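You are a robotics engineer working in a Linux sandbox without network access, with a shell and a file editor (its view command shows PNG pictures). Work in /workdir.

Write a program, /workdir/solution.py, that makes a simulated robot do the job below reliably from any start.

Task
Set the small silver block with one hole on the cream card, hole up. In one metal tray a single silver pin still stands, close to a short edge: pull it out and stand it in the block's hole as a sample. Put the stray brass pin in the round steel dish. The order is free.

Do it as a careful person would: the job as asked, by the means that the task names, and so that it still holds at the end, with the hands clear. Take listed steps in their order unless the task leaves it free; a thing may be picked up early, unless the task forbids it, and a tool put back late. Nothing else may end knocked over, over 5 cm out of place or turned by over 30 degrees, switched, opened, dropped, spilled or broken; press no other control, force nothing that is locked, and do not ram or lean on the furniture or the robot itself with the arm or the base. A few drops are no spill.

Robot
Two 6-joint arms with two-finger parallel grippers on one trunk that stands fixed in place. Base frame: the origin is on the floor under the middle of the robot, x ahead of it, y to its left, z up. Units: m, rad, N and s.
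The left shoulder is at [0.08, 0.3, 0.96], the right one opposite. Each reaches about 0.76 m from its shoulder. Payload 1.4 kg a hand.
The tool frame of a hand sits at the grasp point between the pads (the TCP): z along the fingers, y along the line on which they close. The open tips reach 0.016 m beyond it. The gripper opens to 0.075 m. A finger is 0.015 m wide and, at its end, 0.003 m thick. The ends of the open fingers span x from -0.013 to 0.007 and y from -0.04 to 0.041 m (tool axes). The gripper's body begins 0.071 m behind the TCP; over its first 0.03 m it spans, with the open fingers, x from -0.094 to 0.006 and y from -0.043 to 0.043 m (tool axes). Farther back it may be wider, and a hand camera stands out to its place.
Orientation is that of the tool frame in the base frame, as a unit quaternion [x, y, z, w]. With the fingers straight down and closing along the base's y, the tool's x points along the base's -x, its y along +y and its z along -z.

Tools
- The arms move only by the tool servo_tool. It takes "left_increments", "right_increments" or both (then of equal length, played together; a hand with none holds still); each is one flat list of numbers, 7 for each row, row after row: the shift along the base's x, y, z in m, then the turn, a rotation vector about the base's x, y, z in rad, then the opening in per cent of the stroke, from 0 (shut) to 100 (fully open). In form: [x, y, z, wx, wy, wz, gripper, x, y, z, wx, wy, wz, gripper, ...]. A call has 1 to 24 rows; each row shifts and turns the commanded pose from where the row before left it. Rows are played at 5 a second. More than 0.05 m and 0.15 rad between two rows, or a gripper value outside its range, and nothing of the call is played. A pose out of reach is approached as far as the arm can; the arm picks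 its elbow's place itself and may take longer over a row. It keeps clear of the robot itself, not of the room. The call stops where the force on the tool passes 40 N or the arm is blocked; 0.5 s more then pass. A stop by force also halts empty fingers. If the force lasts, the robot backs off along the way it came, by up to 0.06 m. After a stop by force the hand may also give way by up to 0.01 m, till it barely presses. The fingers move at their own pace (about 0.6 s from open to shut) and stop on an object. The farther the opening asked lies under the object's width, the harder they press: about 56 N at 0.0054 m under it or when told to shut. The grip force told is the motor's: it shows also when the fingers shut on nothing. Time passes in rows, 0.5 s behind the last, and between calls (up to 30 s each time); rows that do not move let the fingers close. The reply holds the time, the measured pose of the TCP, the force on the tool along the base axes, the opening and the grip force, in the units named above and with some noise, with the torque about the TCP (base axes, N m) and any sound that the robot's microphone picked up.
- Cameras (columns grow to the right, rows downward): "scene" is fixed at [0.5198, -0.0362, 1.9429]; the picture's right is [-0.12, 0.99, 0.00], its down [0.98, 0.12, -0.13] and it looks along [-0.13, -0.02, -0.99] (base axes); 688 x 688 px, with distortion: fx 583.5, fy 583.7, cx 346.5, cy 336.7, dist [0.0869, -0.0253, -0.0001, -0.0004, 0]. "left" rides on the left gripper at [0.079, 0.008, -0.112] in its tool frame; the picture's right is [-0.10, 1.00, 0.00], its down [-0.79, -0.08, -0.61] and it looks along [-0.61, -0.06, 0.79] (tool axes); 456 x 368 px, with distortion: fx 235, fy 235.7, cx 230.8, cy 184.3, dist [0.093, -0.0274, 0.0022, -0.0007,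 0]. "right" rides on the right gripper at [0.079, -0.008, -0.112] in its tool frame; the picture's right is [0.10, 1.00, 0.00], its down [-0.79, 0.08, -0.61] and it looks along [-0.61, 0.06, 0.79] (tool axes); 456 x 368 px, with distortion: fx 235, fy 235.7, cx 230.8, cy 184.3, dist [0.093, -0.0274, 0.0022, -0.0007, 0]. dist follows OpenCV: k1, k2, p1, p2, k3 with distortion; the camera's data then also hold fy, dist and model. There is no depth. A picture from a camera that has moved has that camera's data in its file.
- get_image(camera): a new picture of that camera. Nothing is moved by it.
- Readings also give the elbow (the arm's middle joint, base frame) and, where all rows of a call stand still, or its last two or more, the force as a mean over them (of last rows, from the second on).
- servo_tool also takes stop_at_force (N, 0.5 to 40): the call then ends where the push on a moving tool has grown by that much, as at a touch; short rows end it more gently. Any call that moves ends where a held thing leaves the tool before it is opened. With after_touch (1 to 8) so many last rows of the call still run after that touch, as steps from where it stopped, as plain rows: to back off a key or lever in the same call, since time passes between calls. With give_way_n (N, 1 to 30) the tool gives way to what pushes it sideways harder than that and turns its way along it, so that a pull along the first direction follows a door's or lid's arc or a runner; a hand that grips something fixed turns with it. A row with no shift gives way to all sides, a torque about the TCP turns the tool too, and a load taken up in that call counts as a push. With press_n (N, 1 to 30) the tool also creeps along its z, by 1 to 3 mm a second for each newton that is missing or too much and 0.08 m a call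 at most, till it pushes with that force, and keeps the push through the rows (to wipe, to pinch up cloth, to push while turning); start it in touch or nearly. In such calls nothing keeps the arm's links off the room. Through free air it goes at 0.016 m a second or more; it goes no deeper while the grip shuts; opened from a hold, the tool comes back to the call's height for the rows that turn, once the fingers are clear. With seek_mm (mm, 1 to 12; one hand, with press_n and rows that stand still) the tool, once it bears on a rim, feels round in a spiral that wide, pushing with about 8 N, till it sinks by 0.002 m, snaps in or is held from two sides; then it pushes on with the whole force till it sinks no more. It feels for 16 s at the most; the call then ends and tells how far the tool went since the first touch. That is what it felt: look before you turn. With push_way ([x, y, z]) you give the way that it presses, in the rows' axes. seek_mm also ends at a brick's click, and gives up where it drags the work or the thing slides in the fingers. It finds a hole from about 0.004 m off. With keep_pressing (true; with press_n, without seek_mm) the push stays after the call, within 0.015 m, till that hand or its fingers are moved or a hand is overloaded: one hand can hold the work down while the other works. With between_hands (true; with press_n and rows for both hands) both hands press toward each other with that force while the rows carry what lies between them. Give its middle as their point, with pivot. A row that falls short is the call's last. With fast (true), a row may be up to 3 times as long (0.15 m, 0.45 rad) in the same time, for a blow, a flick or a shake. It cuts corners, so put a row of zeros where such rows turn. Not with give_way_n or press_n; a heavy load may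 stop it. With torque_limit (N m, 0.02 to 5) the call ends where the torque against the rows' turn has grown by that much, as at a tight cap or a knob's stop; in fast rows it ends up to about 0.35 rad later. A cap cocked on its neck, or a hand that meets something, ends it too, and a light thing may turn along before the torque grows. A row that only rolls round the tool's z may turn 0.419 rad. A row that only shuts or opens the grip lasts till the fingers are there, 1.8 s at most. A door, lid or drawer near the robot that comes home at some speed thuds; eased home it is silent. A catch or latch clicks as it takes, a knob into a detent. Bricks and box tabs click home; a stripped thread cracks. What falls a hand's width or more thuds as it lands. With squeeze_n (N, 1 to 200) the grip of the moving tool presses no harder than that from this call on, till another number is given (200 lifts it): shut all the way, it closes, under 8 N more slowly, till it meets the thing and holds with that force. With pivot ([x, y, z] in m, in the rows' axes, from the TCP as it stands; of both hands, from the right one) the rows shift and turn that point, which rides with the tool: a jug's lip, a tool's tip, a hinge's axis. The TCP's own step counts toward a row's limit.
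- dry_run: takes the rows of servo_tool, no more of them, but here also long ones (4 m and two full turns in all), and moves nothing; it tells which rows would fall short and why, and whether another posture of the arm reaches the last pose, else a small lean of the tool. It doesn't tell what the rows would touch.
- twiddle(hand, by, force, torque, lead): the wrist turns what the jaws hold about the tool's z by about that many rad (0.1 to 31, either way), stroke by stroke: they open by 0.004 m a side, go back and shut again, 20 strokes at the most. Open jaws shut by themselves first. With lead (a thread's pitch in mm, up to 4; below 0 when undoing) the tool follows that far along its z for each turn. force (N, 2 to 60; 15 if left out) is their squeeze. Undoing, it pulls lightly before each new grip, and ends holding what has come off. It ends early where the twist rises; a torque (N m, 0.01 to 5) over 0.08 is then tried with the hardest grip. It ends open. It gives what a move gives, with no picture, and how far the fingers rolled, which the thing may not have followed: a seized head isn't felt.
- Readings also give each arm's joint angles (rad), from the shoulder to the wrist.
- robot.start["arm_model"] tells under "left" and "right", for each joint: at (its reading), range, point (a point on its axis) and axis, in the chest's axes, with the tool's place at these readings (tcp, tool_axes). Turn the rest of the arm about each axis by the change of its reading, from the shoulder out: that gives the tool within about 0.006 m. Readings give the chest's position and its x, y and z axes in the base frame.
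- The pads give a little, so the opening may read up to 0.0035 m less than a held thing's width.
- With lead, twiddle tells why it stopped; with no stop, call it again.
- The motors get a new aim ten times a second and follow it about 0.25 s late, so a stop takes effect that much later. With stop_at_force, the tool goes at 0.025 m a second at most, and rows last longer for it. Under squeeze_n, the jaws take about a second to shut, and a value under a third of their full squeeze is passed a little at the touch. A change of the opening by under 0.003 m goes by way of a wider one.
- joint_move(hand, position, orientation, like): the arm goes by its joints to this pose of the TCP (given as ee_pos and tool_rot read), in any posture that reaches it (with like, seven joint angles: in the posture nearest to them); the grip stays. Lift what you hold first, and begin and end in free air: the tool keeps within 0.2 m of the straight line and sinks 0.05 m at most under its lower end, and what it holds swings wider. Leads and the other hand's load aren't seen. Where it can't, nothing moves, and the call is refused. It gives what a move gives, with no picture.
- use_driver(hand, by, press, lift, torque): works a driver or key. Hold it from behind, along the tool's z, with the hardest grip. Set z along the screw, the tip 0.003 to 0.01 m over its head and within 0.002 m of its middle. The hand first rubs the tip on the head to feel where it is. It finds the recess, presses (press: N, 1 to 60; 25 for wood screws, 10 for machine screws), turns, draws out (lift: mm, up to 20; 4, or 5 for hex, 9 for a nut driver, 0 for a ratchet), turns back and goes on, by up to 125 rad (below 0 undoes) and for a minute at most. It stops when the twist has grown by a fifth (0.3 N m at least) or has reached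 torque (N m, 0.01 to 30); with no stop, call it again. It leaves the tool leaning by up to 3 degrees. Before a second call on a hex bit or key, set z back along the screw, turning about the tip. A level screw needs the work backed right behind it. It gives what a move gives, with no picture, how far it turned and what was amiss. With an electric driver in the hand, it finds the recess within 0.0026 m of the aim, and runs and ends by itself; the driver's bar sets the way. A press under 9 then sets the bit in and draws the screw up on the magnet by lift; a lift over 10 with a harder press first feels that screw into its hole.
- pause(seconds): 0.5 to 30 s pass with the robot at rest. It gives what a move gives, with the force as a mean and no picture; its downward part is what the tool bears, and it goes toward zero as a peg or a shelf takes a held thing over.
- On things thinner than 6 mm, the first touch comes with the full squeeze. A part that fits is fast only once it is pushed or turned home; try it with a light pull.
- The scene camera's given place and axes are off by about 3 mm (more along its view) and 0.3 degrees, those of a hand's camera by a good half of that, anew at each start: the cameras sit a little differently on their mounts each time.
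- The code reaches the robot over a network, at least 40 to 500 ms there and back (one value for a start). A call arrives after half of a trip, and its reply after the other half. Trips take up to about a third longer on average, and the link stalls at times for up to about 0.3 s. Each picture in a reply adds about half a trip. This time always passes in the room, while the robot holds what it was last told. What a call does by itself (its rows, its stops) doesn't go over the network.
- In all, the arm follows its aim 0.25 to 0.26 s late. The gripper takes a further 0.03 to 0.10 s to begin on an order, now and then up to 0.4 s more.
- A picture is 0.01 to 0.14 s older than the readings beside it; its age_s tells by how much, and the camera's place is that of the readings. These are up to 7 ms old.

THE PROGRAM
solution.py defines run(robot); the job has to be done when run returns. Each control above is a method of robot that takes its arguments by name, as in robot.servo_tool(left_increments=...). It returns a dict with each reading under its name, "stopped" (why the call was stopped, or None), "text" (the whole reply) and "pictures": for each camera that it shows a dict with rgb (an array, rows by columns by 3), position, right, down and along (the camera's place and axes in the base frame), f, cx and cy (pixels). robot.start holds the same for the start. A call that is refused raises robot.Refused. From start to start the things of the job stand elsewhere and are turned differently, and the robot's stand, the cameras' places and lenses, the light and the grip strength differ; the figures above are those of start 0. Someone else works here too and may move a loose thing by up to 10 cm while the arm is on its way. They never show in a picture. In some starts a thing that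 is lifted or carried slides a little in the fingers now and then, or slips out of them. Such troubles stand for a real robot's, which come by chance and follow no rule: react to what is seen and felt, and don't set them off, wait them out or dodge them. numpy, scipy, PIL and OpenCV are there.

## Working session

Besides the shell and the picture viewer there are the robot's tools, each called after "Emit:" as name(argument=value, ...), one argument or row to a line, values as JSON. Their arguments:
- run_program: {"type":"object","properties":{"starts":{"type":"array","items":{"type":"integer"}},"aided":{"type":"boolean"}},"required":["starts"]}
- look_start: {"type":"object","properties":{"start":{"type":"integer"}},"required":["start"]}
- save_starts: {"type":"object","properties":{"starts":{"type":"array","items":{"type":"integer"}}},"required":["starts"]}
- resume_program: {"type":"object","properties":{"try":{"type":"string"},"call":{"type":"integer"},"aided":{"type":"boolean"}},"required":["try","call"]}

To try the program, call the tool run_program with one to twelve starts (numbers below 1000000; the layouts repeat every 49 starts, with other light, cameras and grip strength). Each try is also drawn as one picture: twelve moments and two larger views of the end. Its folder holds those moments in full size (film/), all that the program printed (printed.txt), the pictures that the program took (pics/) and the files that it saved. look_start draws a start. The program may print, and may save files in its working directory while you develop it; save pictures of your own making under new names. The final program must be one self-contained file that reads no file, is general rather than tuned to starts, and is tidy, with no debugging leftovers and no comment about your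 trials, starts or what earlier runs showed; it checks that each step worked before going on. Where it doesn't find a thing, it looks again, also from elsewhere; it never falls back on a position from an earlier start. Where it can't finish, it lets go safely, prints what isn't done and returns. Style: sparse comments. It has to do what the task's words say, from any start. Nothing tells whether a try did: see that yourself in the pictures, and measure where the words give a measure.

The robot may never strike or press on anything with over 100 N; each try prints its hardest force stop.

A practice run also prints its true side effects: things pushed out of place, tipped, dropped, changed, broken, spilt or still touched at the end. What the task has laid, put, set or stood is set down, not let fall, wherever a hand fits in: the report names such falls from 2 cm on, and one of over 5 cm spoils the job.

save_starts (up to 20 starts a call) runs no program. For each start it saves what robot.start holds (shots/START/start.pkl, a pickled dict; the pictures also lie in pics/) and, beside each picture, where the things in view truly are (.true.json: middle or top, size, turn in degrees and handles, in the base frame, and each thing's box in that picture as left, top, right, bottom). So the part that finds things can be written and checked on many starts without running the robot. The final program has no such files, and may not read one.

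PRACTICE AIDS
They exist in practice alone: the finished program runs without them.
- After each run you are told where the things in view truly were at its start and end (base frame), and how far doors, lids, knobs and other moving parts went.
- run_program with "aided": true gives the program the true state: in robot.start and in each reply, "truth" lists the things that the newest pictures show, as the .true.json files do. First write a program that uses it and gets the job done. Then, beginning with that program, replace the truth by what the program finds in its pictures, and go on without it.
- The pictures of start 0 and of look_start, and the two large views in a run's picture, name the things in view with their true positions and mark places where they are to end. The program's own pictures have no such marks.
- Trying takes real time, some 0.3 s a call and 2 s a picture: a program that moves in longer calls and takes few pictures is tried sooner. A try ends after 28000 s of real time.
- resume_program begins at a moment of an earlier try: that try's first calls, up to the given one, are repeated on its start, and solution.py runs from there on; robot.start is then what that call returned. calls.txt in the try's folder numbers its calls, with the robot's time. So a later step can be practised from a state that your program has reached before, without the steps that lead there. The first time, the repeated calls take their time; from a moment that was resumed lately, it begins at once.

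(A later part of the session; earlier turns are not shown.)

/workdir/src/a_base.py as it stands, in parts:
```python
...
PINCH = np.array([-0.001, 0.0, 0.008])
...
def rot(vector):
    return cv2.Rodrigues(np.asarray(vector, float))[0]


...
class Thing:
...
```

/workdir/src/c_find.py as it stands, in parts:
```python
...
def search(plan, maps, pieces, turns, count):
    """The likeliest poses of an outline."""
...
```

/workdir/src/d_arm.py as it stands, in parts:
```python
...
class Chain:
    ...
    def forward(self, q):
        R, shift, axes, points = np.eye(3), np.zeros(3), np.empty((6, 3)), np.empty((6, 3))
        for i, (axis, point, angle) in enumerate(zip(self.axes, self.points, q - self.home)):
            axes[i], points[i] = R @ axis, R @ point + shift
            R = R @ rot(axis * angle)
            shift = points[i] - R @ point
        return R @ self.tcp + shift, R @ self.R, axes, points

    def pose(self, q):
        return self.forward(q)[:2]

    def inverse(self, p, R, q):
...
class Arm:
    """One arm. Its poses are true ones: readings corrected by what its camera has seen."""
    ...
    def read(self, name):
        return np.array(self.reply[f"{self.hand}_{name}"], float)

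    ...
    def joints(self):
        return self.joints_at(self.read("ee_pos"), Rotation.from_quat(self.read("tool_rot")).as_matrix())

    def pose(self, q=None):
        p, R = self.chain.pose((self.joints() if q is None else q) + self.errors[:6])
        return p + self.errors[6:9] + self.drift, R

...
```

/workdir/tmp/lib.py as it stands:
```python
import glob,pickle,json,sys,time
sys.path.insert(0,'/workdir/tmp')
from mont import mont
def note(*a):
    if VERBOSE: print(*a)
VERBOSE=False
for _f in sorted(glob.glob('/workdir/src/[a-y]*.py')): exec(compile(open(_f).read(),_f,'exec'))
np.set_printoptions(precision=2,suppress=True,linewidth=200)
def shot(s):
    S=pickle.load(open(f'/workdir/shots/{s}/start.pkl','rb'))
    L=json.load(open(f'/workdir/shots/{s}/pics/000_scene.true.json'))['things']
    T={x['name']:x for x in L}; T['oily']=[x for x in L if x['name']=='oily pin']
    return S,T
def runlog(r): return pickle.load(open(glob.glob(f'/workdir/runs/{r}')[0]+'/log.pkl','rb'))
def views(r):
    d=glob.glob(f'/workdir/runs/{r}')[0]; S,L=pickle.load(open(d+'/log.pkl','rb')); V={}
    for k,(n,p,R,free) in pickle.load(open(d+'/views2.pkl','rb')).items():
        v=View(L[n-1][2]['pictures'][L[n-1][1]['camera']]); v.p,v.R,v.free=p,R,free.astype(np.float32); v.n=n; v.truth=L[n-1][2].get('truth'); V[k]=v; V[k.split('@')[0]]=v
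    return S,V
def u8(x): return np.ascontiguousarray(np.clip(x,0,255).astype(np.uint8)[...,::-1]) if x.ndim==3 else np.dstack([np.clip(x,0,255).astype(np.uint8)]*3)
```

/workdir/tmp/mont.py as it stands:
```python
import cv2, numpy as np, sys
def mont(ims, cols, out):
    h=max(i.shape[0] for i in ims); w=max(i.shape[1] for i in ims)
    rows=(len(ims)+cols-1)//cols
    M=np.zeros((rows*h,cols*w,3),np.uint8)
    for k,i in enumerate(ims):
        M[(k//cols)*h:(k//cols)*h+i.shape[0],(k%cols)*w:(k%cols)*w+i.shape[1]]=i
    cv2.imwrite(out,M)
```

```bash
cd /workdir; cat > tmp/n.sh <<'E'
# n.sh run [grep -v pattern]
python - "$@" <<'P'
import re,sys
t=open(f'/workdir/runs/{sys.argv[1]}/notes.txt').read()
t=t.replace('np.float64','').replace('array','').replace('Thing(place=','(').replace('yaw=','')
a=int(sys.argv[3]) if len(sys.argv)>3 else 0; b=int(sys.argv[4]) if len(sys.argv)>4 else 9999
for l in t.split('\n'):
    m=re.match(r'\[(\d+)\]',l)
    if not m or not a<=int(m[1])<=b or (len(sys.argv)>2 and sys.argv[2] and re.search(sys.argv[2],l)): continue
    d=1 if re.search('settle|align|sink|feel|sight|seat|foot',l) else 3
    l=re.sub(r'-?\d+\.\d*(e-?\d+)?',lambda m:f'{round(float(m[0]),d if abs(float(m[0]))<1.2 else 1):g}',l)
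    print(re.sub(r'\s+',' ',l).replace('[ ','[').replace(' ]',']')[:210])
P
E
sh tmp/n.sh 013_start2 'grip\?|block\?|lying'
```

```text
[5] survey (([0.514, 0.067, 0.919]), (-0.003)) (([0.511, -0.317, 0.924]), (1.3)) (([0.623, -0.194, 0.9]), (1.8)) (([0.474, 0.248, 0.935]), (0)) (([0.495 , 0.098, 0.922]), (-1.6))
[7] sight 268 True [10.6 4.4 3.6]
[9] sight 244 True [-0.7 -0.6 -0.8]
[9] seat [0.5 3.4 -4.4]
[9] grip True -0.077 16
[11] settle [-0.2 -0.2 3.9] 0
[12] settle [-1.1 -0.3 -1.5] [-0.1 -0.2 2.7]
[13] sight 225 True [0.5 1.1 0]
[13] pick (([0.495 , 0.097, 0.922]), (-1.6)) (([0.495, 0.098, 0.922]), (-1.6))
[14] settle [-0.5 0.1 -0.9] [-0.1 -0.2 2.7]
[15] settle [-1.3 -0.3 -2] [-0.1 -0.2 2.7]
[16] settle [0.2 -0.5 1.7] [-1.1 -0.4 1.3]
[17] settle [-0.6 0.5 -2.8] [-0.9 -0.7 2.5]
[18] settle [-0.1 -0.9 1.7] [-1.3 -0.4 0.5]
[20] width 0.039 [0 0.001 -0.002]
[21] truth [('brass pin', [0.488, 0.1, 0.922], 90, 0)]
[25] dish [-0.78 1.8 0] 0.039
[26] settle [-0.7 -0.7 3.6] 0
[27] settle [0.3 0.3 -1.8] [-0.5 -0.5 2.5]
[29] press [0.475 0.245 0.927] [-1.077 -0.455 -1.027]
[30] press [0.475 0.245 0.924] [-0.75 -0.56 -1.2]
[31] press [0.475 0.245 0.922] [-1.2 -0.36 -1.3]
[32] press [0.476 0.246 0.919] [-1.3 -1.04 -1.5]
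[34] truth [('brass pin', [0.466, 0.247, 0.907], 90, -38), ('oily pin', [0.48, 0.245, 0.907], 90, -26), ('oily pin', [0.455, 0.259, 0.907], 90, -32)]
[39] survey (([0.514, 0.067, 0.919]), (-0.003)) (([0.511, -0.317, 0.924]), (1.3)) (([0.623, -0.194, 0.9]), (1.8)) (([0.475, 0.245, 0.935]), (0)) (([0.474, 0.244, 0.903]), (1.134))
[42] sight 272 True [7 5.5 -4.3]
[44] sight 260 True [-1.7 0.8 -0.8]
[44] seat [-0.2 -0.2 1.9]
[44] pin? (np.int64(3), np.int64(1)) [0.041 0.041 0.044 0.138] [0.223 0.243 0.02 0.145]
[44] tilt 28
[46] sight 204 True [0.1 0.4 1.2]
[47] settle [-0.4 -0.3 -0.2] 0
[48] sight 149 True [0.5 -1.5 -0.2]
[49] settle [-0.1 -0.2 -1] 0
[50] sight 156 True [0.8 -0.2 0.1]
[52] sight 169 True [-1.3 1.3 0.3]
[52] foot [15.1 -0.3 38.3] 0
[57] align [-5 -0.9 -4.4] 0.9 [0.1 -2.1 1.5]
[59] align [-0.1 1 -1.2] 0.9 [0.4 -1 3.5]
[61] align [0.1 1.4 -1.5] 0.9 [0.6 -0.2 2.5]
[63] align [-0.5 0.8 -2.6] 0.9 [0.9 -0.7 -0.6]
[65] align [-0.9 0.5 -1.5] 0.9 [-0.4 -0.5 -1.4]
[68] sink [4.9 -0.7 3.2] [-0.3 0.3 -1.3]
[69] sink [4.4 -1.5 -0.4] [0.1 1 -0.6]
[70] sink [4.6 -1.3 -3.2] [0 0.8 -0.9]
[71] sink [6.5 -0.9 -3.6] [-1.5 0.4 -3.4]
[72] sink [6.8 -0.9 -3.6] [-1.6 0.4 -6.4]
[73] feel [3.2 -0.6 0.1] 0.6 [-1.6 0.4 -6.4] 0.9
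[73] truth [('sample stand', [0.506, -0.316, 0.912], 0, 72), ('marked pin', [0.51, -0.317, 0.944], 1, -168)]
[75] feel [3.9 -0.4 -0.3] 0.7 [-2.9 0.2 -7.2] 0.9
[75] truth [('sample stand', [0.506, -0.316, 0.912], 0, 72), ('marked pin', [0.51, -0.317, 0.944], 1, -168)]
[77] feel [3.8 -0.4 -0.2] 0.7 [-4.3 0.3 -7.2] 0.9
[77] truth [('sample stand', [0.506, -0.316, 0.912], 0, 72), ('marked pin', [0.511, -0.317, 0.944], 1, -168)]
[79] feel [3.9 -0.4 -0.3] 0.7 [-5.7 0.5 -7.1] 0.9
[79] truth [('sample stand', [0.506, -0.316, 0.912], 0, 72), ('marked pin', [0.51, -0.316, 0.944], 2, -168)]
[81] feel [3.8 -0.3 -0.3] 0.6 [-7 0.6 -7] 0.9
[81] truth [('sample stand', [0.506, -0.316, 0.912], 0, 72), ('marked pin', [0.51, -0.316, 0.944], 2, -168)]
[83] feel [3.2 -0.3 -0.1] 0.6 [-8 0.9 -6.6] 0.9
[83] truth [('sample stand', [0.506, -0.316, 0.912], 0, 72), ('marked pin', [0.51, -0.316, 0.944], 2, -168)]
[85] feel [2.6 -0.1 -0.1] 0.4 [-8.4 0.8 -7] 0.9
[85] truth [('sample stand', [0.506, -0.316, 0.912], 0, 72), ('marked pin', [0.509, -0.316, 0.944], 2, -168)]
[87] feel [1.5 -0.1 -0.3] 0.2 [-8.5 1.4 -7.3] 0.9
[87] truth [('sample stand', [0.506, -0.316, 0.912], 0, 72), ('marked pin', [0.508, -0.316, 0.944], 3, -168)]
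[89] feel [1.3 0.1 -0.3] 0.2 [-9.7 0.9 -7.3] 0.9
[89] truth [('sample stand', [0.506, -0.316, 0.912], 0, 72), ('marked pin', [0.508, -0.316, 0.944], 3, -168)]
[91] feel [-0 0.4 -0.3] 0 [-9.9 2 -7.2] 0.9
[91] truth [('sample stand', [0.506, -0.316, 0.912], 0, 72), ('marked pin', [0.506, -0.316, 0.944], 3, -168)]
[93] feel [-2.5 0.3 -0.1] 0 [-7.8 1.7 -6.7] 0.9
[93] truth [('sample stand', [0.506, -0.316, 0.912], 0, 72), ('marked pin', [0.504, -0.315, 0.944], 3, -168)]
[96] sink [-2.9 0.8 -6.5] [-6.4 0.9 -4.6]
[99] align [-6.4 1.7 -4.5] 0.9 [1.2 -0.1 1.2]
[101] align [-0.5 1.9 -1.6] 0.9 [1.3 0.3 3.1]
[103] align [0.3 0.8 -1.1] 0.9 [1.4 -0.1 2.3]
[105] align [-1.9 -0.7 -1.7] 0.9 [-0.3 0.1 0.5]
[107] align [0.8 0.2 1.9] 0.9 [0.7 0.1 2.4]
[108] sink [3.9 -0.5 4.4] [0.6 0.5 -0.5]
[109] sink [5 -1 3] [-0.3 1 -2.1]
[110] sink [4.9 -0.3 0.2] [-0.2 0.2 -2.3]
[111] sink [4.9 -0.2 -3.2] [-0.2 0.1 -1.9]
[112] sink [7.2 -0.2 -3.4] [-2.1 0.1 -4.7]
[113] feel [4 -0.6 -0.2] 0.7 [-2.1 0.1 -4.7] 0.9
[113] truth [('sample stand', [0.504, -0.315, 0.912], 0, 72), ('marked pin', [0.509, -0.316, 0.944], 1, -168)]
[115] feel [3.8 -0.5 0] 0.7 [-3.4 0.5 -5.5] 0.9
[115] truth [('sample stand', [0.504, -0.315, 0.912], 0, 72), ('marked pin', [0.509, -0.316, 0.944], 1, -168)]
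[117] feel [4.3 -0.5 -0.3] 0.7 [-4.6 0.9 -6.4] 0.9
[117] truth [('sample stand', [0.504, -0.315, 0.912], 0, 72), ('marked pin', [0.509, -0.316, 0.944], 2, -168)]
[119] feel [3.9 -0.4 -0] 0.7 [-5.8 0.8 -6.8] 0.9
[119] truth [('sample stand', [0.504, -0.315, 0.912], 0, 72), ('marked pin', [0.509, -0.316, 0.944], 2, -168)]
[121] feel [3.8 -0.3 -0.1] 0.7 [-6.7 1.1 -7.1] 0.9
[121] truth [('sample stand', [0.504, -0.315, 0.912], 0, 72), ('marked pin', [0.508, -0.316, 0.944], 2, -168)]
[123] feel [3.5 -0.3 -0.1] 0.6 [-7.8 2 -7.2] 0.9
[123] truth [('sample stand', [0.504, -0.315, 0.912], 0, 72), ('marked pin', [0.508, -0.316, 0.944], 2, -168)]
[125] feel [2.8 -0.1 0.1] 0.6 [-8.7 1.4 -6.8] 0.9
[125] truth [('sample stand', [0.504, -0.315, 0.912], 0, 72), ('marked pin', [0.507, -0.315, 0.944], 3, -168)]
[127] feel [-0 0.3 0] 0 [-7.4 1.9 -6.9] 0.9
[127] truth [('sample stand', [0.504, -0.315, 0.912], 0, 72), ('marked pin', [0.505, -0.315, 0.944], 3, -168)]
[129] feel [-3.3 0.3 -0.4] 0 [-5.6 1.1 -6.2] 0.9
[129] truth [('sample stand', [0.504, -0.315, 0.912], 0, 72), ('marked pin', [0.502, -0.315, 0.943], 2, -168)]
[131] sink [-3.7 1.1 -7.8] [-4.3 0.7 -2.2]
[132] sink [-3.7 1.5 -10.2] [-4.3 0.4 -2.8]
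[133] sink [-3.4 0.8 -12.1] [-4.6 1.1 -3.9]
[134] sink [-3.4 0.8 -14] [-4.5 1.1 -5]
[143] survey (([0.515, 0.067, 0.919]), (0.002)) (([0.508, -0.318, 0.924]), (1.3)) (([0.623, -0.194, 0.9]), (1.8)) (([0.475, 0.245, 0.935]), (0)) (([0.474, 0.244, 0.903]), (1.135))
[143] block grip 0.05 0.072 36
[145] settle [-0.8 0.3 -2] 0
[146] block seen [-5.5 2.5 0]
[147] settle [-0 -0.2 -2.8] 0
[148] settle [0.5 0.3 0.2] [-0 -0.2 -1.9]
[149] width 0.05
[150] settle [8.3 -0.3 12.3] [-0 -0.2 -1.9]
[151] settle [6.3 -1.1 8.9] [5.8 -0.4 6.7]
[152] settle [6.4 -0.6 4.1] [6 -1.1 12.9]
[153] settle [6.1 0.2 2.5] [6 -1.6 15]
[155] settle [2.8 5.1 3] [6 -1.4 15]
[156] settle [3 0.5 2.8] [6 2.1 15]
[157] settle [2.5 0.7 2.8] [6 2.5 15]
[158] settle [2.8 -0.3 2.8] [6 3 15]
[159] truth [('sample stand', [0.613, -0.197, 0.914], 3, 101), ('route card', [0.617, -0.192, 0.9], 0, -79)]
[160] press [0.614 -0.195 0.93] [9.1 2.8 14.9]
[161] press [0.615 -0.195 0.93] [8.8 2.6 12.1]
[162] press [0.616 -0.195 0.929] [7.2 2.9 9.4]
[163] press [0.617 -0.194 0.929] [6.3 2.3 6.9]
[164] press [0.618 -0.194 0.929] [6 1.8 4.3]
[165] press [0.618 -0.194 0.929] [5.4 1.9 1.3]
[166] press [0.62 -0.194 0.928] [3.4 1.7 -1.18]
[167] press [0.62 -0.193 0.928] [3.5 1.1 -3.7]
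[168] press [0.621 -0.193 0.927] [2.2 0.79 -6.5]
[169] press [0.622 -0.193 0.927] [1.02 0.39 -8.9]
[176] survey (([0.515, 0.067, 0.919]), (0.002)) (([0.627, -0.199 , 0.924]), (0.175)) (([0.623, -0.194 , 0.9]), (1.8)) (([0.475, 0.245, 0.935]), (0)) (([0.474, 0.244, 0.903]), (1.135))
[176] real time 277.6 cpu 10.4
```

```bash
cd /workdir; sh tmp/n.sh 013_start5 'grip\?|block\?|lying|survey|sample stand' 0 150 | cut -c1-150; sh tmp/n.sh 013_start5 'grip\?|lying|feel|align|sink|press' 268 400 | cut -c1-200 | tail -n 32; cat tmp/p1.out | cut -c1-110
```

```text
[8] sight 283 True [-2.2 -4.2 -2.9]
[10] sight 269 True [-0.7 -2.1 0.1]
[10] seat [0.2 1.2 0.2]
[10] grip False -69.3 46
[12] settle [1.5 1.6 1.4] 0
[13] sight 161 False [-0.9 -7.8 -0.2]
[13] pick (([0.579, 0.016, 0.922]), (-1.6)) (([0.578, 0.009, 0.922]), (1.6))
[14] settle [1.9 2 -2] 0
[15] settle [-0.6 0.5 2.6] [1.3 1.4 -1.4]
[16] settle [0.4 0.5 1.8] [0.9 1.8 0.4]
[17] settle [0 -0.1 -2] [1.2 2.1 1.7]
[18] settle [-0.2 -0.8 -0.2] [1.2 2.1 0.3]
[20] width 0.004 [0 0.001 0.001]
[21] truth [('brass pin', [0.585, 0.025, 0.923], 90, 19)]
[25] dish [-2.2 -9.3 0] 0.004
[26] settle [2.2 0.3 6.1] 0
[27] settle [0.1 0.8 -3.1] [1.6 0.2 4.3]
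[28] settle [0.1 0.4 -2.5] [1.6 0.8 2]
[29] settle [0.4 0.6 1.1] [1.7 1 0.3]
[31] press [0.601 0.245 0.926] [1.7 1.6 -2.9]
[32] press [0.602 0.244 0.924] [1.5 1.8 -3.5]
[33] press [0.603 0.245 0.921] [0.4 1.4 -4.1]
[34] press [0.604 0.245 0.921] [-0.84 1.6 -6.7]
[35] press [0.605 0.244 0.921] [-2.4 1.8 -9.3]
[37] truth [('brass pin', [0.619, 0.254, 0.909], 95, 68), ('oily pin', [0.623, 0.267, 0.907], 90, -119), ('oily pin', [0.61, 0.241, 0.907], 90, -113)]
[45] sight 262 True [-3 -0.8 -0.4]
[47] sight 280 True [-1 0.8 -0.8]
[47] seat [-2.3 -1.2 1.7]
[47] pin? (np.int64(3), np.int64(1)) [0.06 0.064 0.084 0.152] [0.237 0.234 0.02 0.203]
[47] tilt 34
[49] sight 237 True [-0 0.4 0.2]
[50] settle [0.4 -2.7 -3.1] 0
[51] settle [-0.3 -0.8 0.4] [0.3 -1.9 -2.2]
[52] sight 188 True [0.2 -0.8 0.6]
[54] sight 213 True [0 0.1 -0.1]
[54] foot [18.1 0.2 34.8] 0
[59] align [-7.8 -0.9 -5.4] 0.9 [-0.3 -2.5 0.7]
[61] align [0.4 0.1 -0.9] 0.8 [1.1 -1.9 3.2]
[62] sink [5.5 0 6.4] [0.1 -2.1 0.8]
[63] sink [5.5 0.2 4.3] [0.1 -2.3 -0.1]
[64] sink [5.5 0.2 1.2] [0.1 -2.3 -0]
[65] sink [6.5 0.5 -0.6] [-0.7 -2.5 -1.3]
[66] sink [6.5 0.6 -3.1] [-0.7 -2.7 -1.7]
[67] sink [7.7 0.1 -3.2] [-1.4 -2.1 -4.6]
[68] feel [3.8 -0.6 0.1] 0.7 [-1.4 -2.1 -4.6] 0.9
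[70] feel [4.7 -0.5 -0.2] 0.7 [-3.3 -1.6 -5.5] 0.9
[72] feel [4.5 -0.5 0.1] 0.8 [-4.6 -1.4 -6.5] 0.9
[74] feel [4.2 -0.5 0.2] 0.8 [-5.9 -1.8 -6.8] 0.9
[76] feel [3.8 -0.5 0.1] 0.7 [-6.8 -1.5 -7] 0.9
[78] feel [3.4 -0.3 -0] 0.6 [-7.3 -1.5 -7.1] 0.9
[80] feel [0.5 -0.2 0.5] 0.2 [-6.8 -1.1 -6.7] 0.9
[82] feel [-0 0.1 0.4] 0.1 [-6.7 -1.1 -6.9] 0.9
[84] feel [0.5 -0 -0.1] 0.1 [-6.6 -1 -7.3] 0.9
[86] feel [-0.5 0.3 0.1] 0 [-6.4 -1.4 -7.3] 0.9
[88] feel [-1 0.8 -0.1] 0.1 [-5.2 -1.7 -7.4] 0.9
[90] feel [-0.7 0.8 0] 0.1 [-4.7 -2.1 -7.4] 0.9
[94] align [-7.6 -0.8 -7.4] 0.9 [0.5 -2.7 -1.5]
[96] align [-1 -0.3 0.4] 0.8 [-0.1 -2.5 2.9]
[97] sink [6.2 0.8 5.2] [-0.2 -2.6 0.1]
[98] sink [6.2 0.8 1.7] [-0.1 -2.6 0.6]
[99] sink [5.8 0.4 -1.3] [0.1 -2.2 0.7]
[100] sink [6.6 0.7 -3] [-0.5 -2.5 -0.7]
[101] sink [8 0.8 -3.4] [-1.6 -2.6 -3.3]
[102] sink [9.7 0.8 -3.5] [-2.8 -2.6 -6]
[103] feel [5.2 -0.3 0.4] 0.9 [-2.8 -2.6 -6] 0.9
[105] feel [5.4 -0.2 0.4] 0.9 [-4.2 -2.7 -6.9] 0.9
[107] feel [5.8 -0.2 0.3] 0.9 [-5.4 -2.3 -6.9] 0.9
[109] feel [6 -0.2 0.1] 0.9 [-7 -2.7 -7.1] 0.9
[111] feel [5.5 -0.1 0.2] 0.9 [-8 -2.2 -7.1] 0.9
[113] feel [5.5 -0.2 0.2] 0.9 [-9.5 -2.4 -7.1] 0.9
[115] feel [3.3 0.1 -0.1] 0.6 [-8.5 -2.2 -7.3] 0.9
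[117] feel [1.3 -0.1 0.2] 0.3 [-8.2 -2 -7.2] 0.9
[119] feel [-0.4 0.3 -0] 0 [-8 -2.6 -7.1] 0.9
[121] feel [-5.5 -0.5 0.1] -0 [-5.5 -2.7 -5.4] 0.9
[123] feel [-8.2 -0.7 -0.1] -0 [-4.3 -1.9 -4.5] 0.9
[126] sink [-8.5 -0.5 -4] [-2.9 -1.6 -5.6]
[129] align [-7.8 -1.6 -6.7] 0.9 [0.6 -3 -0.2]
[131] align [-1.6 -0.8 -0.4] 0.8 [0.7 -3.7 2.2]
[133] align [-0 0 -0.5] 0.8 [0.5 -3.3 2.5]
[134] sink [4.9 0 6.1] [0.5 -3.5 -0.6]
[135] sink [4.6 0.2 3.5] [0.8 -3.7 -0.9]
[136] sink [5.3 -0.3 1.6] [0 -3.1 -2.1]
[137] sink [5.6 0.1 -1.4] [-0.1 -3.5 -2]
[138] sink [6 -0.3 -2.9] [-0.5 -3 -3.5]
[139] sink [8.4 -0.4 -3.4] [-2.6 -3 -6]
[140] feel [4.3 -0.7 0.1] 0.8 [-2.6 -3 -6] 0.9
[142] feel [5.7 -0.5 -0] 0.9 [-4.4 -3.1 -7] 0.9
[144] feel [5.6 -0.5 -0] 0.9 [-5.7 -2.4 -7.2] 0.9
[146] feel [4.9 -0.6 0.2] 0.9 [-6.9 -3.1 -6.9] 0.9
[148] feel [3.4 -0.6 0.5] 0.7 [-6.8 -2.6 -6.6] 0.9
[150] feel [2.8 -0.5 0.6] 0.6 [-7.8 -2.2 -6.9] 0.9
[270] truth [('sample stand', [0.505, -0.408, 0.912], 0, 118), ('marked pin', [0.508, -0.409, 0.944], 3, -168)]
[272] truth [('sample stand', [0.505, -0.408, 0.912], 0, 118), ('marked pin', [0.507, -0.409, 0.944], 3, -168)]
[274] truth [('sample stand', [0.505, -0.408, 0.912], 0, 118), ('marked pin', [0.505, -0.408, 0.944], 3, -168)]
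[276] truth [('sample stand', [0.505, -0.408, 0.912], 0, 118), ('marked pin', [0.504, -0.408, 0.943], 2, -168)]
[282] TROUBLE the silver pin did not go into the hole
[285] survey (([0.598 , -0.012, 0.919]), (0.002)) (([0.503, -0.415, 0.924]), (2.1)) (([0.706, -0.273, 0.9]), (2.2)) (([0.614, 0.25, 0.935]), (0)) (([0.616 , 0.249, 0.903]), (-0.5))
[285] block grip 0.04 0.062 54
[287] settle [-1.6 -3.1 -1.8] 0
[288] settle [0.6 -0.9 2.7] [-1.1 -2.2 -1.2]
[289] block? [0.512 -0.392 0.924] 135.8 0.388 0.053 0.02
[289] block? [0.474 -0.384 0.924] 89.1 0.293 0.624 0.233
[289] block? [0.477 -0.412 0.924] 104.8 0.373 0.103 0.033
[289] block? [0.496 -0.403 0.924] 115.6 0.477 1.179 0.184
[289] block? [0.476 -0.359 0.924] 126.6 0.505 0.222 0.286
[289] block? [0.507 -0.468 0.924] 120.6 0.282 0.013 0.008
[289] block? [0.486 -0.405 0.924] 93.4 0.375 0.155 0.293
[289] block? [0.5 -0.384 0.924] 152.2 0.332 0.155 0.211
[289] block? [0.481 -0.358 0.924] 24.1 0.483 0.308 0.22
[289] block? [0.502 -0.397 0.924] 155.7 0.334 0.172 0.249
[289] block seen [-7.2 11.9 0]
[290] settle [0.2 -1.1 1.1] [-1.1 -2.2 -1.2]
[291] width 0.04
[292] settle [4.3 -2.5 13.2] [-1.1 -2.2 -1.2]
[293] settle [6.4 -3.3 9.7] [1.9 -3.9 8]
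[294] settle [2.1 -1.8 2.5] [6 -6 14.8]
[296] settle [-0.5 6.6 3.8] [6 -6 14.8]
[297] settle [-0.7 2.9 4.1] [5.7 -1.4 15]
[298] settle [-0.5 1.6 3.9] [5.2 0.6 15]
[299] settle [-0 0.6 4.2] [4.9 1.8 15]
[300] truth [('sample stand', [0.702, -0.271, 0.914], 3, -179), ('route card', [0.743, -0.236, 0.9], 0, -52)]
[317] survey (([0.598 , -0.012, 0.919]), (0.002)) (([0.711, -0.276, 0.924]), (0.035)) (([0.742, -0.242, 0.9]), (2.2)) (([0.614, 0.25, 0.935]), (0)) (([0.616 , 0.249, 0.903]), (-0.503))
[317] real time 544.4 cpu 11.3
9 0.56 0.52 end  yaw    0 tilt 34 room  6.1 wall  4.2 at [0 0 0] -24 24 | 0.55 0.56 0.04 0.062 tilt 34 5s
10 0.58 0.41 end  yaw   -0 tilt 40 room  5.9 wall  3.6 at [0 3 0] -4 10 | 0.4 0.6 0.04 0.062 tilt 38 3s
11 0.6 0.63 side yaw  -70 tilt 48 room  1.8 wall  3.7 at [0 0 3] -26 48 | 0.47 0.59 0.04 0.062 tilt 36 4s
12 0.5 0.53 end  yaw   -0 tilt 20 room  5.3 wall  2.7 at [0 0 0] 31 30 | 0.44 0.61 0.04 0.062 tilt 40 7s
13 0.54 0.6 side yaw  -90 tilt 44 room  0.6 wall  6.2 at [0 0 0] 12 42 | 0.49 0.4 0.04 0.062 tilt 16 7s
14 0.54 0.55 side yaw  -90 tilt 44 room  1.2 wall  5.4 at [-3  0  0] -4 38 | 0.36 0.63 0.04 0.062 tilt 44 6s
15 0.47 0.49 end  yaw   -0 tilt 16 room  5.6 wall  4.6 at [0 0 0] 58 22 | 0.37 0.62 0.05 0.072 tilt 42 6s
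16 0.63 0.55 end  yaw    0 tilt 48 room  7.0 wall  4.3 at [0 3 6] 19 32 | 0.54 0.54 0.05 0.072 tilt 28 4s
17 0.61 0.64 end  yaw   -0 tilt 50 room  6.4 wall  3.1 at [ 0  0 12] -0 50 | 0.36 0.48 0.04 0.062 tilt 16 5s
18 0.51 0.48 end  yaw   -0 tilt 22 room  5.1 wall  5.7 at [0 0 0] -35 16 | 0.45 0.48 0.04 0.062 tilt 18 4s
19 0.6 0.49 end  yaw    0 tilt 48 room  6.3 wall  4.0 at [-3  0  0] 7 18 | 0.43 0.58 0.04 0.062 tilt 36 3s
20 0.5 0.58 side yaw  -90 tilt 36 room  1.5 wall  3.0 at [-3  3  0] -27 40 | 0.36 0.56 0.04 0.062 tilt 32 9s
21 0.44 0.49 end  yaw   -0 tilt 16 room  5.1 wall  5.0 at [0 0 0] -26 20 | 0.39 0.47 0.04 0.062 tilt 16 6s
22 0.47 0.45 end  yaw    0 tilt 16 room  2.8 wall  5.7 at [0 0 0] 68 16 | 0.49 0.4 0.04 0.062 tilt 16 5s
23 0.56 0.59 side yaw  -70 tilt 42 room  1.1 wall  8.8 at [3 0 0] -4 38 | 0.44 0.59 0.04 0.062 tilt 38 5s
24 0.66 0.54 end  yaw    0 tilt 58 room  7.0 wall  4.3 at [ 0 -3  6] 20 32 | 0.46 0.61 0.04 0.062 tilt 40 4s
25 0.55 0.52 side yaw  -90 tilt 48 room  1.5 wall  6.5 at [3 0 0] -8 42 | 0.51 0.64 0.05 0.072 tilt 50 5s
26 0.5 0.47 end  yaw   -0 tilt 22 room  6.4 wall  5.0 at [0 0 0] -67 20 | 0.36 0.47 0.04 0.062 tilt 20 4s
27 0.52 0.56 side yaw  -90 tilt 42 room  2.2 wall  8.8 at [0 0 3] 3 36 | 0.48 0.62 0.04 0.062 tilt 42 7s
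28 0.46 0.5 side yaw  -90 tilt 16 room  2.0 wall 11.7 at [-3  0  0] 17 20 | 0.39 0.52 0.05 0.072 tilt 22 8s
29 0.57 0.55 side yaw  -90 tilt 50 room  0.4 wall  5.2 at [0 0 0] -15 44 | 0.57 0.62 0.04 0.062 tilt 44 5s
30 0.59 0.39 end  yaw   -0 tilt 44 room  5.2 wall  6.5 at [0 0 0] -87 10 | 0.54 0.57 0.05 0.072 tilt 34 3s
31 0.54 0.52 end  yaw    0 tilt 30 room  7.0 wall  4.3 at [0 0 6] -57 32 | 0.48 0.58 0.05 0.072 tilt 34 6s
32 0.49 0.55 end  yaw    0 tilt 18 room  5.3 wall  2.7 at [0 0 0] 3 30 | 0.5 0.61 0.05 0.072 tilt 40 10s
33 0.54 0.37 end  yaw    0 tilt 32 room  5.7 wall  3.0 at [-3 -6  0] -1 10 | 0.48 0.45 0.04 0.062 tilt 16 4s
34 0.61 0.65 end  yaw   -0 tilt 52 room  7.0 wall  3.1 at [ 0  0 12] -26 50 | 0.57 0.52 0.05 0.072 tilt 34 6s
35 0.58 0.55 end  yaw    0 tilt 40 room  7.0 wall  3.6 at [0 0 6] 39 34 | 0.51 0.59 0.04 0.062 tilt 36 5s
36 0.55 0.54 end  yaw    0 tilt 34 room  5.4 wall  2.7 at [0 0 0] -37 30 | 0.46 0.5 0.05 0.072 tilt 18 6s
37 0.52 0.49 end  yaw   -0 tilt 24 room  5.6 wall  4.2 at [0 0 0] -64 24 | 0.39 0.42 0.04 0.062 tilt 16 4s
38 0.47 0.43 end  yaw    0 tilt 16 room  5.2 wall  3.3 at [-3 -3  0] -48 10 | 0.44 0.56 0.04 0.062 tilt 32 4s
39 0.59 0.51 end  yaw   -0 tilt 42 room  6.1 wall  4.2 at [0 0 0] -56 24 | 0.6 0.63 0.04 0.062 tilt 46 4s
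40 0.48 0.47 end  yaw   -0 tilt 16 room  6.3 wall  3.1 at [ 0 -3  0] 28 14 | 0.52 0.52 0.04 0.062 tilt 30 4s
41 0.58 0.62 side yaw  -70 tilt 46 room  0.4 wall  4.0 at [0 0 0] 10 46 | 0.41 0.67 0.04 0.062 tilt 54 5s
42 0.53 0.4 end  yaw   -0 tilt 28 room  5.7 wall  6.5 at [0 0 0] 1 10 | 0.41 0.56 0.04 0.062 tilt 32 3s
43 0.52 0.45 end  yaw    0 tilt 26 room  3.8 wall  5.7 at [0 0 0] -73 16 | 0.44 0.49 0.04 0.062 tilt 16 3s
44 0.53 0.48 end  yaw   -0 tilt 28 room  6.3 wall  5.4 at [0 0 0] 43 18 | 0.35 0.56 0.04 0.062 tilt 30 3s
45 0.53 0.56 end  yaw   -0 tilt 28 room  7.0 wall  4.3 at [0 0 6] 2 32 | 0.35 0.52 0.05 0.072 tilt 22 6s
46 0.57 0.41 end  yaw   -0 tilt 38 room  6.5 wall  3.0 at [-6  0  0] -72 10 | 0.59 0.41 0.04 0.062 tilt 46 3s
47 0.52 0.48 end  yaw   -0 tilt 26 room  4.2 wall  2.7 at [0 0 0] -77 30 | 0.45 0.56 0.04 0.062 tilt 30 4s
48 0.57 0.58 end  yaw   -0 tilt 36 room  6.6 wall  2.9 at [ 0 -3  6] -8 36 | 0.45 0.65 0.04 0.062 tilt 48 5s
```

```bash
cd /workdir/tmp; cat > k3.py <<'E'
from lib import *
def aims(r,hand):
    S,L=runlog(r)
    class Rb: start=S
    A=Arm(Rb,hand); p,R=A.chain.pose(A.aim); out={}
    for i,(n,kw,rep) in enumerate(L,1):
        if hand+'_increments' in kw:
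            for row in np.reshape(kw[hand+'_increments'],(-1,7)): p=p+row[:3]; R=rot(row[3:6])@R
            A.reply=rep; q=A.joints(); a=A.chain.inverse(p,R,q)
            if a is not None: out[i]=(a,q,A.read('wrist_force'))
    return A,out
if __name__=='__main__':
  for r,cs in(('013_start2',[145,147,148,152,153,155,156,157,158]),('013_start5',[287,288,290,294,296,297,298,299])):
    A,o=aims(r,'right')
    for c in cs:
        a,q,f=o[c]; p,R,ax,pt=A.chain.forward(q); Jz=np.cross(ax,p+R@PINCH-pt)[:,2]
        print(r,c,((a-q)*1e3).round(),Jz,((a-q)[1:4]/Jz[1:4]*1e3).round(),f)
E
python k3.py
```

```text
013_start2 145 [  1.  -5.  16. -15.   1.  -0.] [-0.   -0.41 -0.34 -0.09  0.01  0.  ] [ 12. -48. 168.] [2.1 0.3 1.3]
013_start2 147 [ -0.   1.  11. -14.   0.  -1.] [-0.   -0.42 -0.34 -0.09  0.01  0.  ] [ -2. -33. 156.] [-0.6  0.1 -0.7]
013_start2 148 [  1.   1.   8. -13.   1.  -0.] [-0.   -0.42 -0.33 -0.09  0.01  0.  ] [ -2. -24. 141.] [-1.2 -0.5  0. ]
013_start2 152 [ -1. -21. -12. -40.   7.   2.] [-0.   -0.42 -0.32 -0.07  0.01  0.  ] [ 50.  37. 538.] [ 3.2 -0.1 -3.1]
013_start2 153 [ -0. -24.  -9. -42.   8.   1.] [-0.   -0.42 -0.32 -0.07  0.01  0.  ] [ 57.  29. 563.] [-3.8  0.3 -5.8]
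013_start2 155 [  4. -30.   9. -46.   2.  -1.] [ 0.   -0.54 -0.33 -0.08 -0.01  0.  ] [ 55. -28. 587.] [-12.9  -2.2  -6.6]
013_start2 156 [  2. -22.  -5. -36.  -0.  -1.] [ 0.   -0.54 -0.33 -0.08 -0.01  0.  ] [ 41.  16. 446.] [5.8 0.5 0.5]
013_start2 157 [  3. -29.   9. -44.   2.   5.] [ 0.   -0.54 -0.33 -0.08 -0.01  0.  ] [ 54. -27. 561.] [-0.7 -0.6 -2.3]
013_start2 158 [  2. -23.  -3. -37.   1.   4.] [ 0.   -0.54 -0.33 -0.08 -0.01  0.  ] [ 43.   9. 460.] [ 1.6  0.4 -1.6]
013_start5 287 [ -9.  -5.  12. -11.  -7.  -4.] [-0.   -0.42 -0.33 -0.08  0.09 -0.  ] [ 11. -38. 132.] [1.  0.4 0.6]
013_start5 288 [ -9.  -8.   7. -10.  -8.  -5.] [-0.   -0.42 -0.32 -0.08  0.09 -0.  ] [ 20. -22. 122.] [ 1.   0.5 -1.2]
013_start5 290 [-7. -1.  2. -3. -0. -4.] [-0.   -0.43 -0.32 -0.09  0.08 -0.  ] [ 2. -8. 34.] [-0.3 -0.1 -0.8]
013_start5 294 [-10. -17. -15. -33.  20.  -4.] [-0.   -0.43 -0.32 -0.08  0.08 -0.  ] [ 40.  46. 429.] [-0.8  1.4 -4. ]
013_start5 296 [  1. -35.  30. -52.  -0.  -4.] [ 0.   -0.63 -0.4  -0.15 -0.01  0.  ] [ 56. -76. 347.] [-0.5 -0.1 -2.2]
013_start5 297 [  1. -34.  25. -45.  -3.   1.] [ 0.   -0.63 -0.4  -0.15 -0.    0.  ] [ 54. -62. 299.] [ 0.4 -0.6 -1.9]
013_start5 298 [  2. -37.  30. -48.  -5.   0.] [ 0.   -0.63 -0.4  -0.15 -0.    0.  ] [ 58. -74. 318.] [ 0.5 -0.4 -1.3]
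013_start5 299 [  1. -27.   6. -30.  -8.  -2.] [ 0.   -0.63 -0.4  -0.15 -0.    0.  ] [ 42. -16. 198.] [ 3.8 -0.6 -0.8]
```

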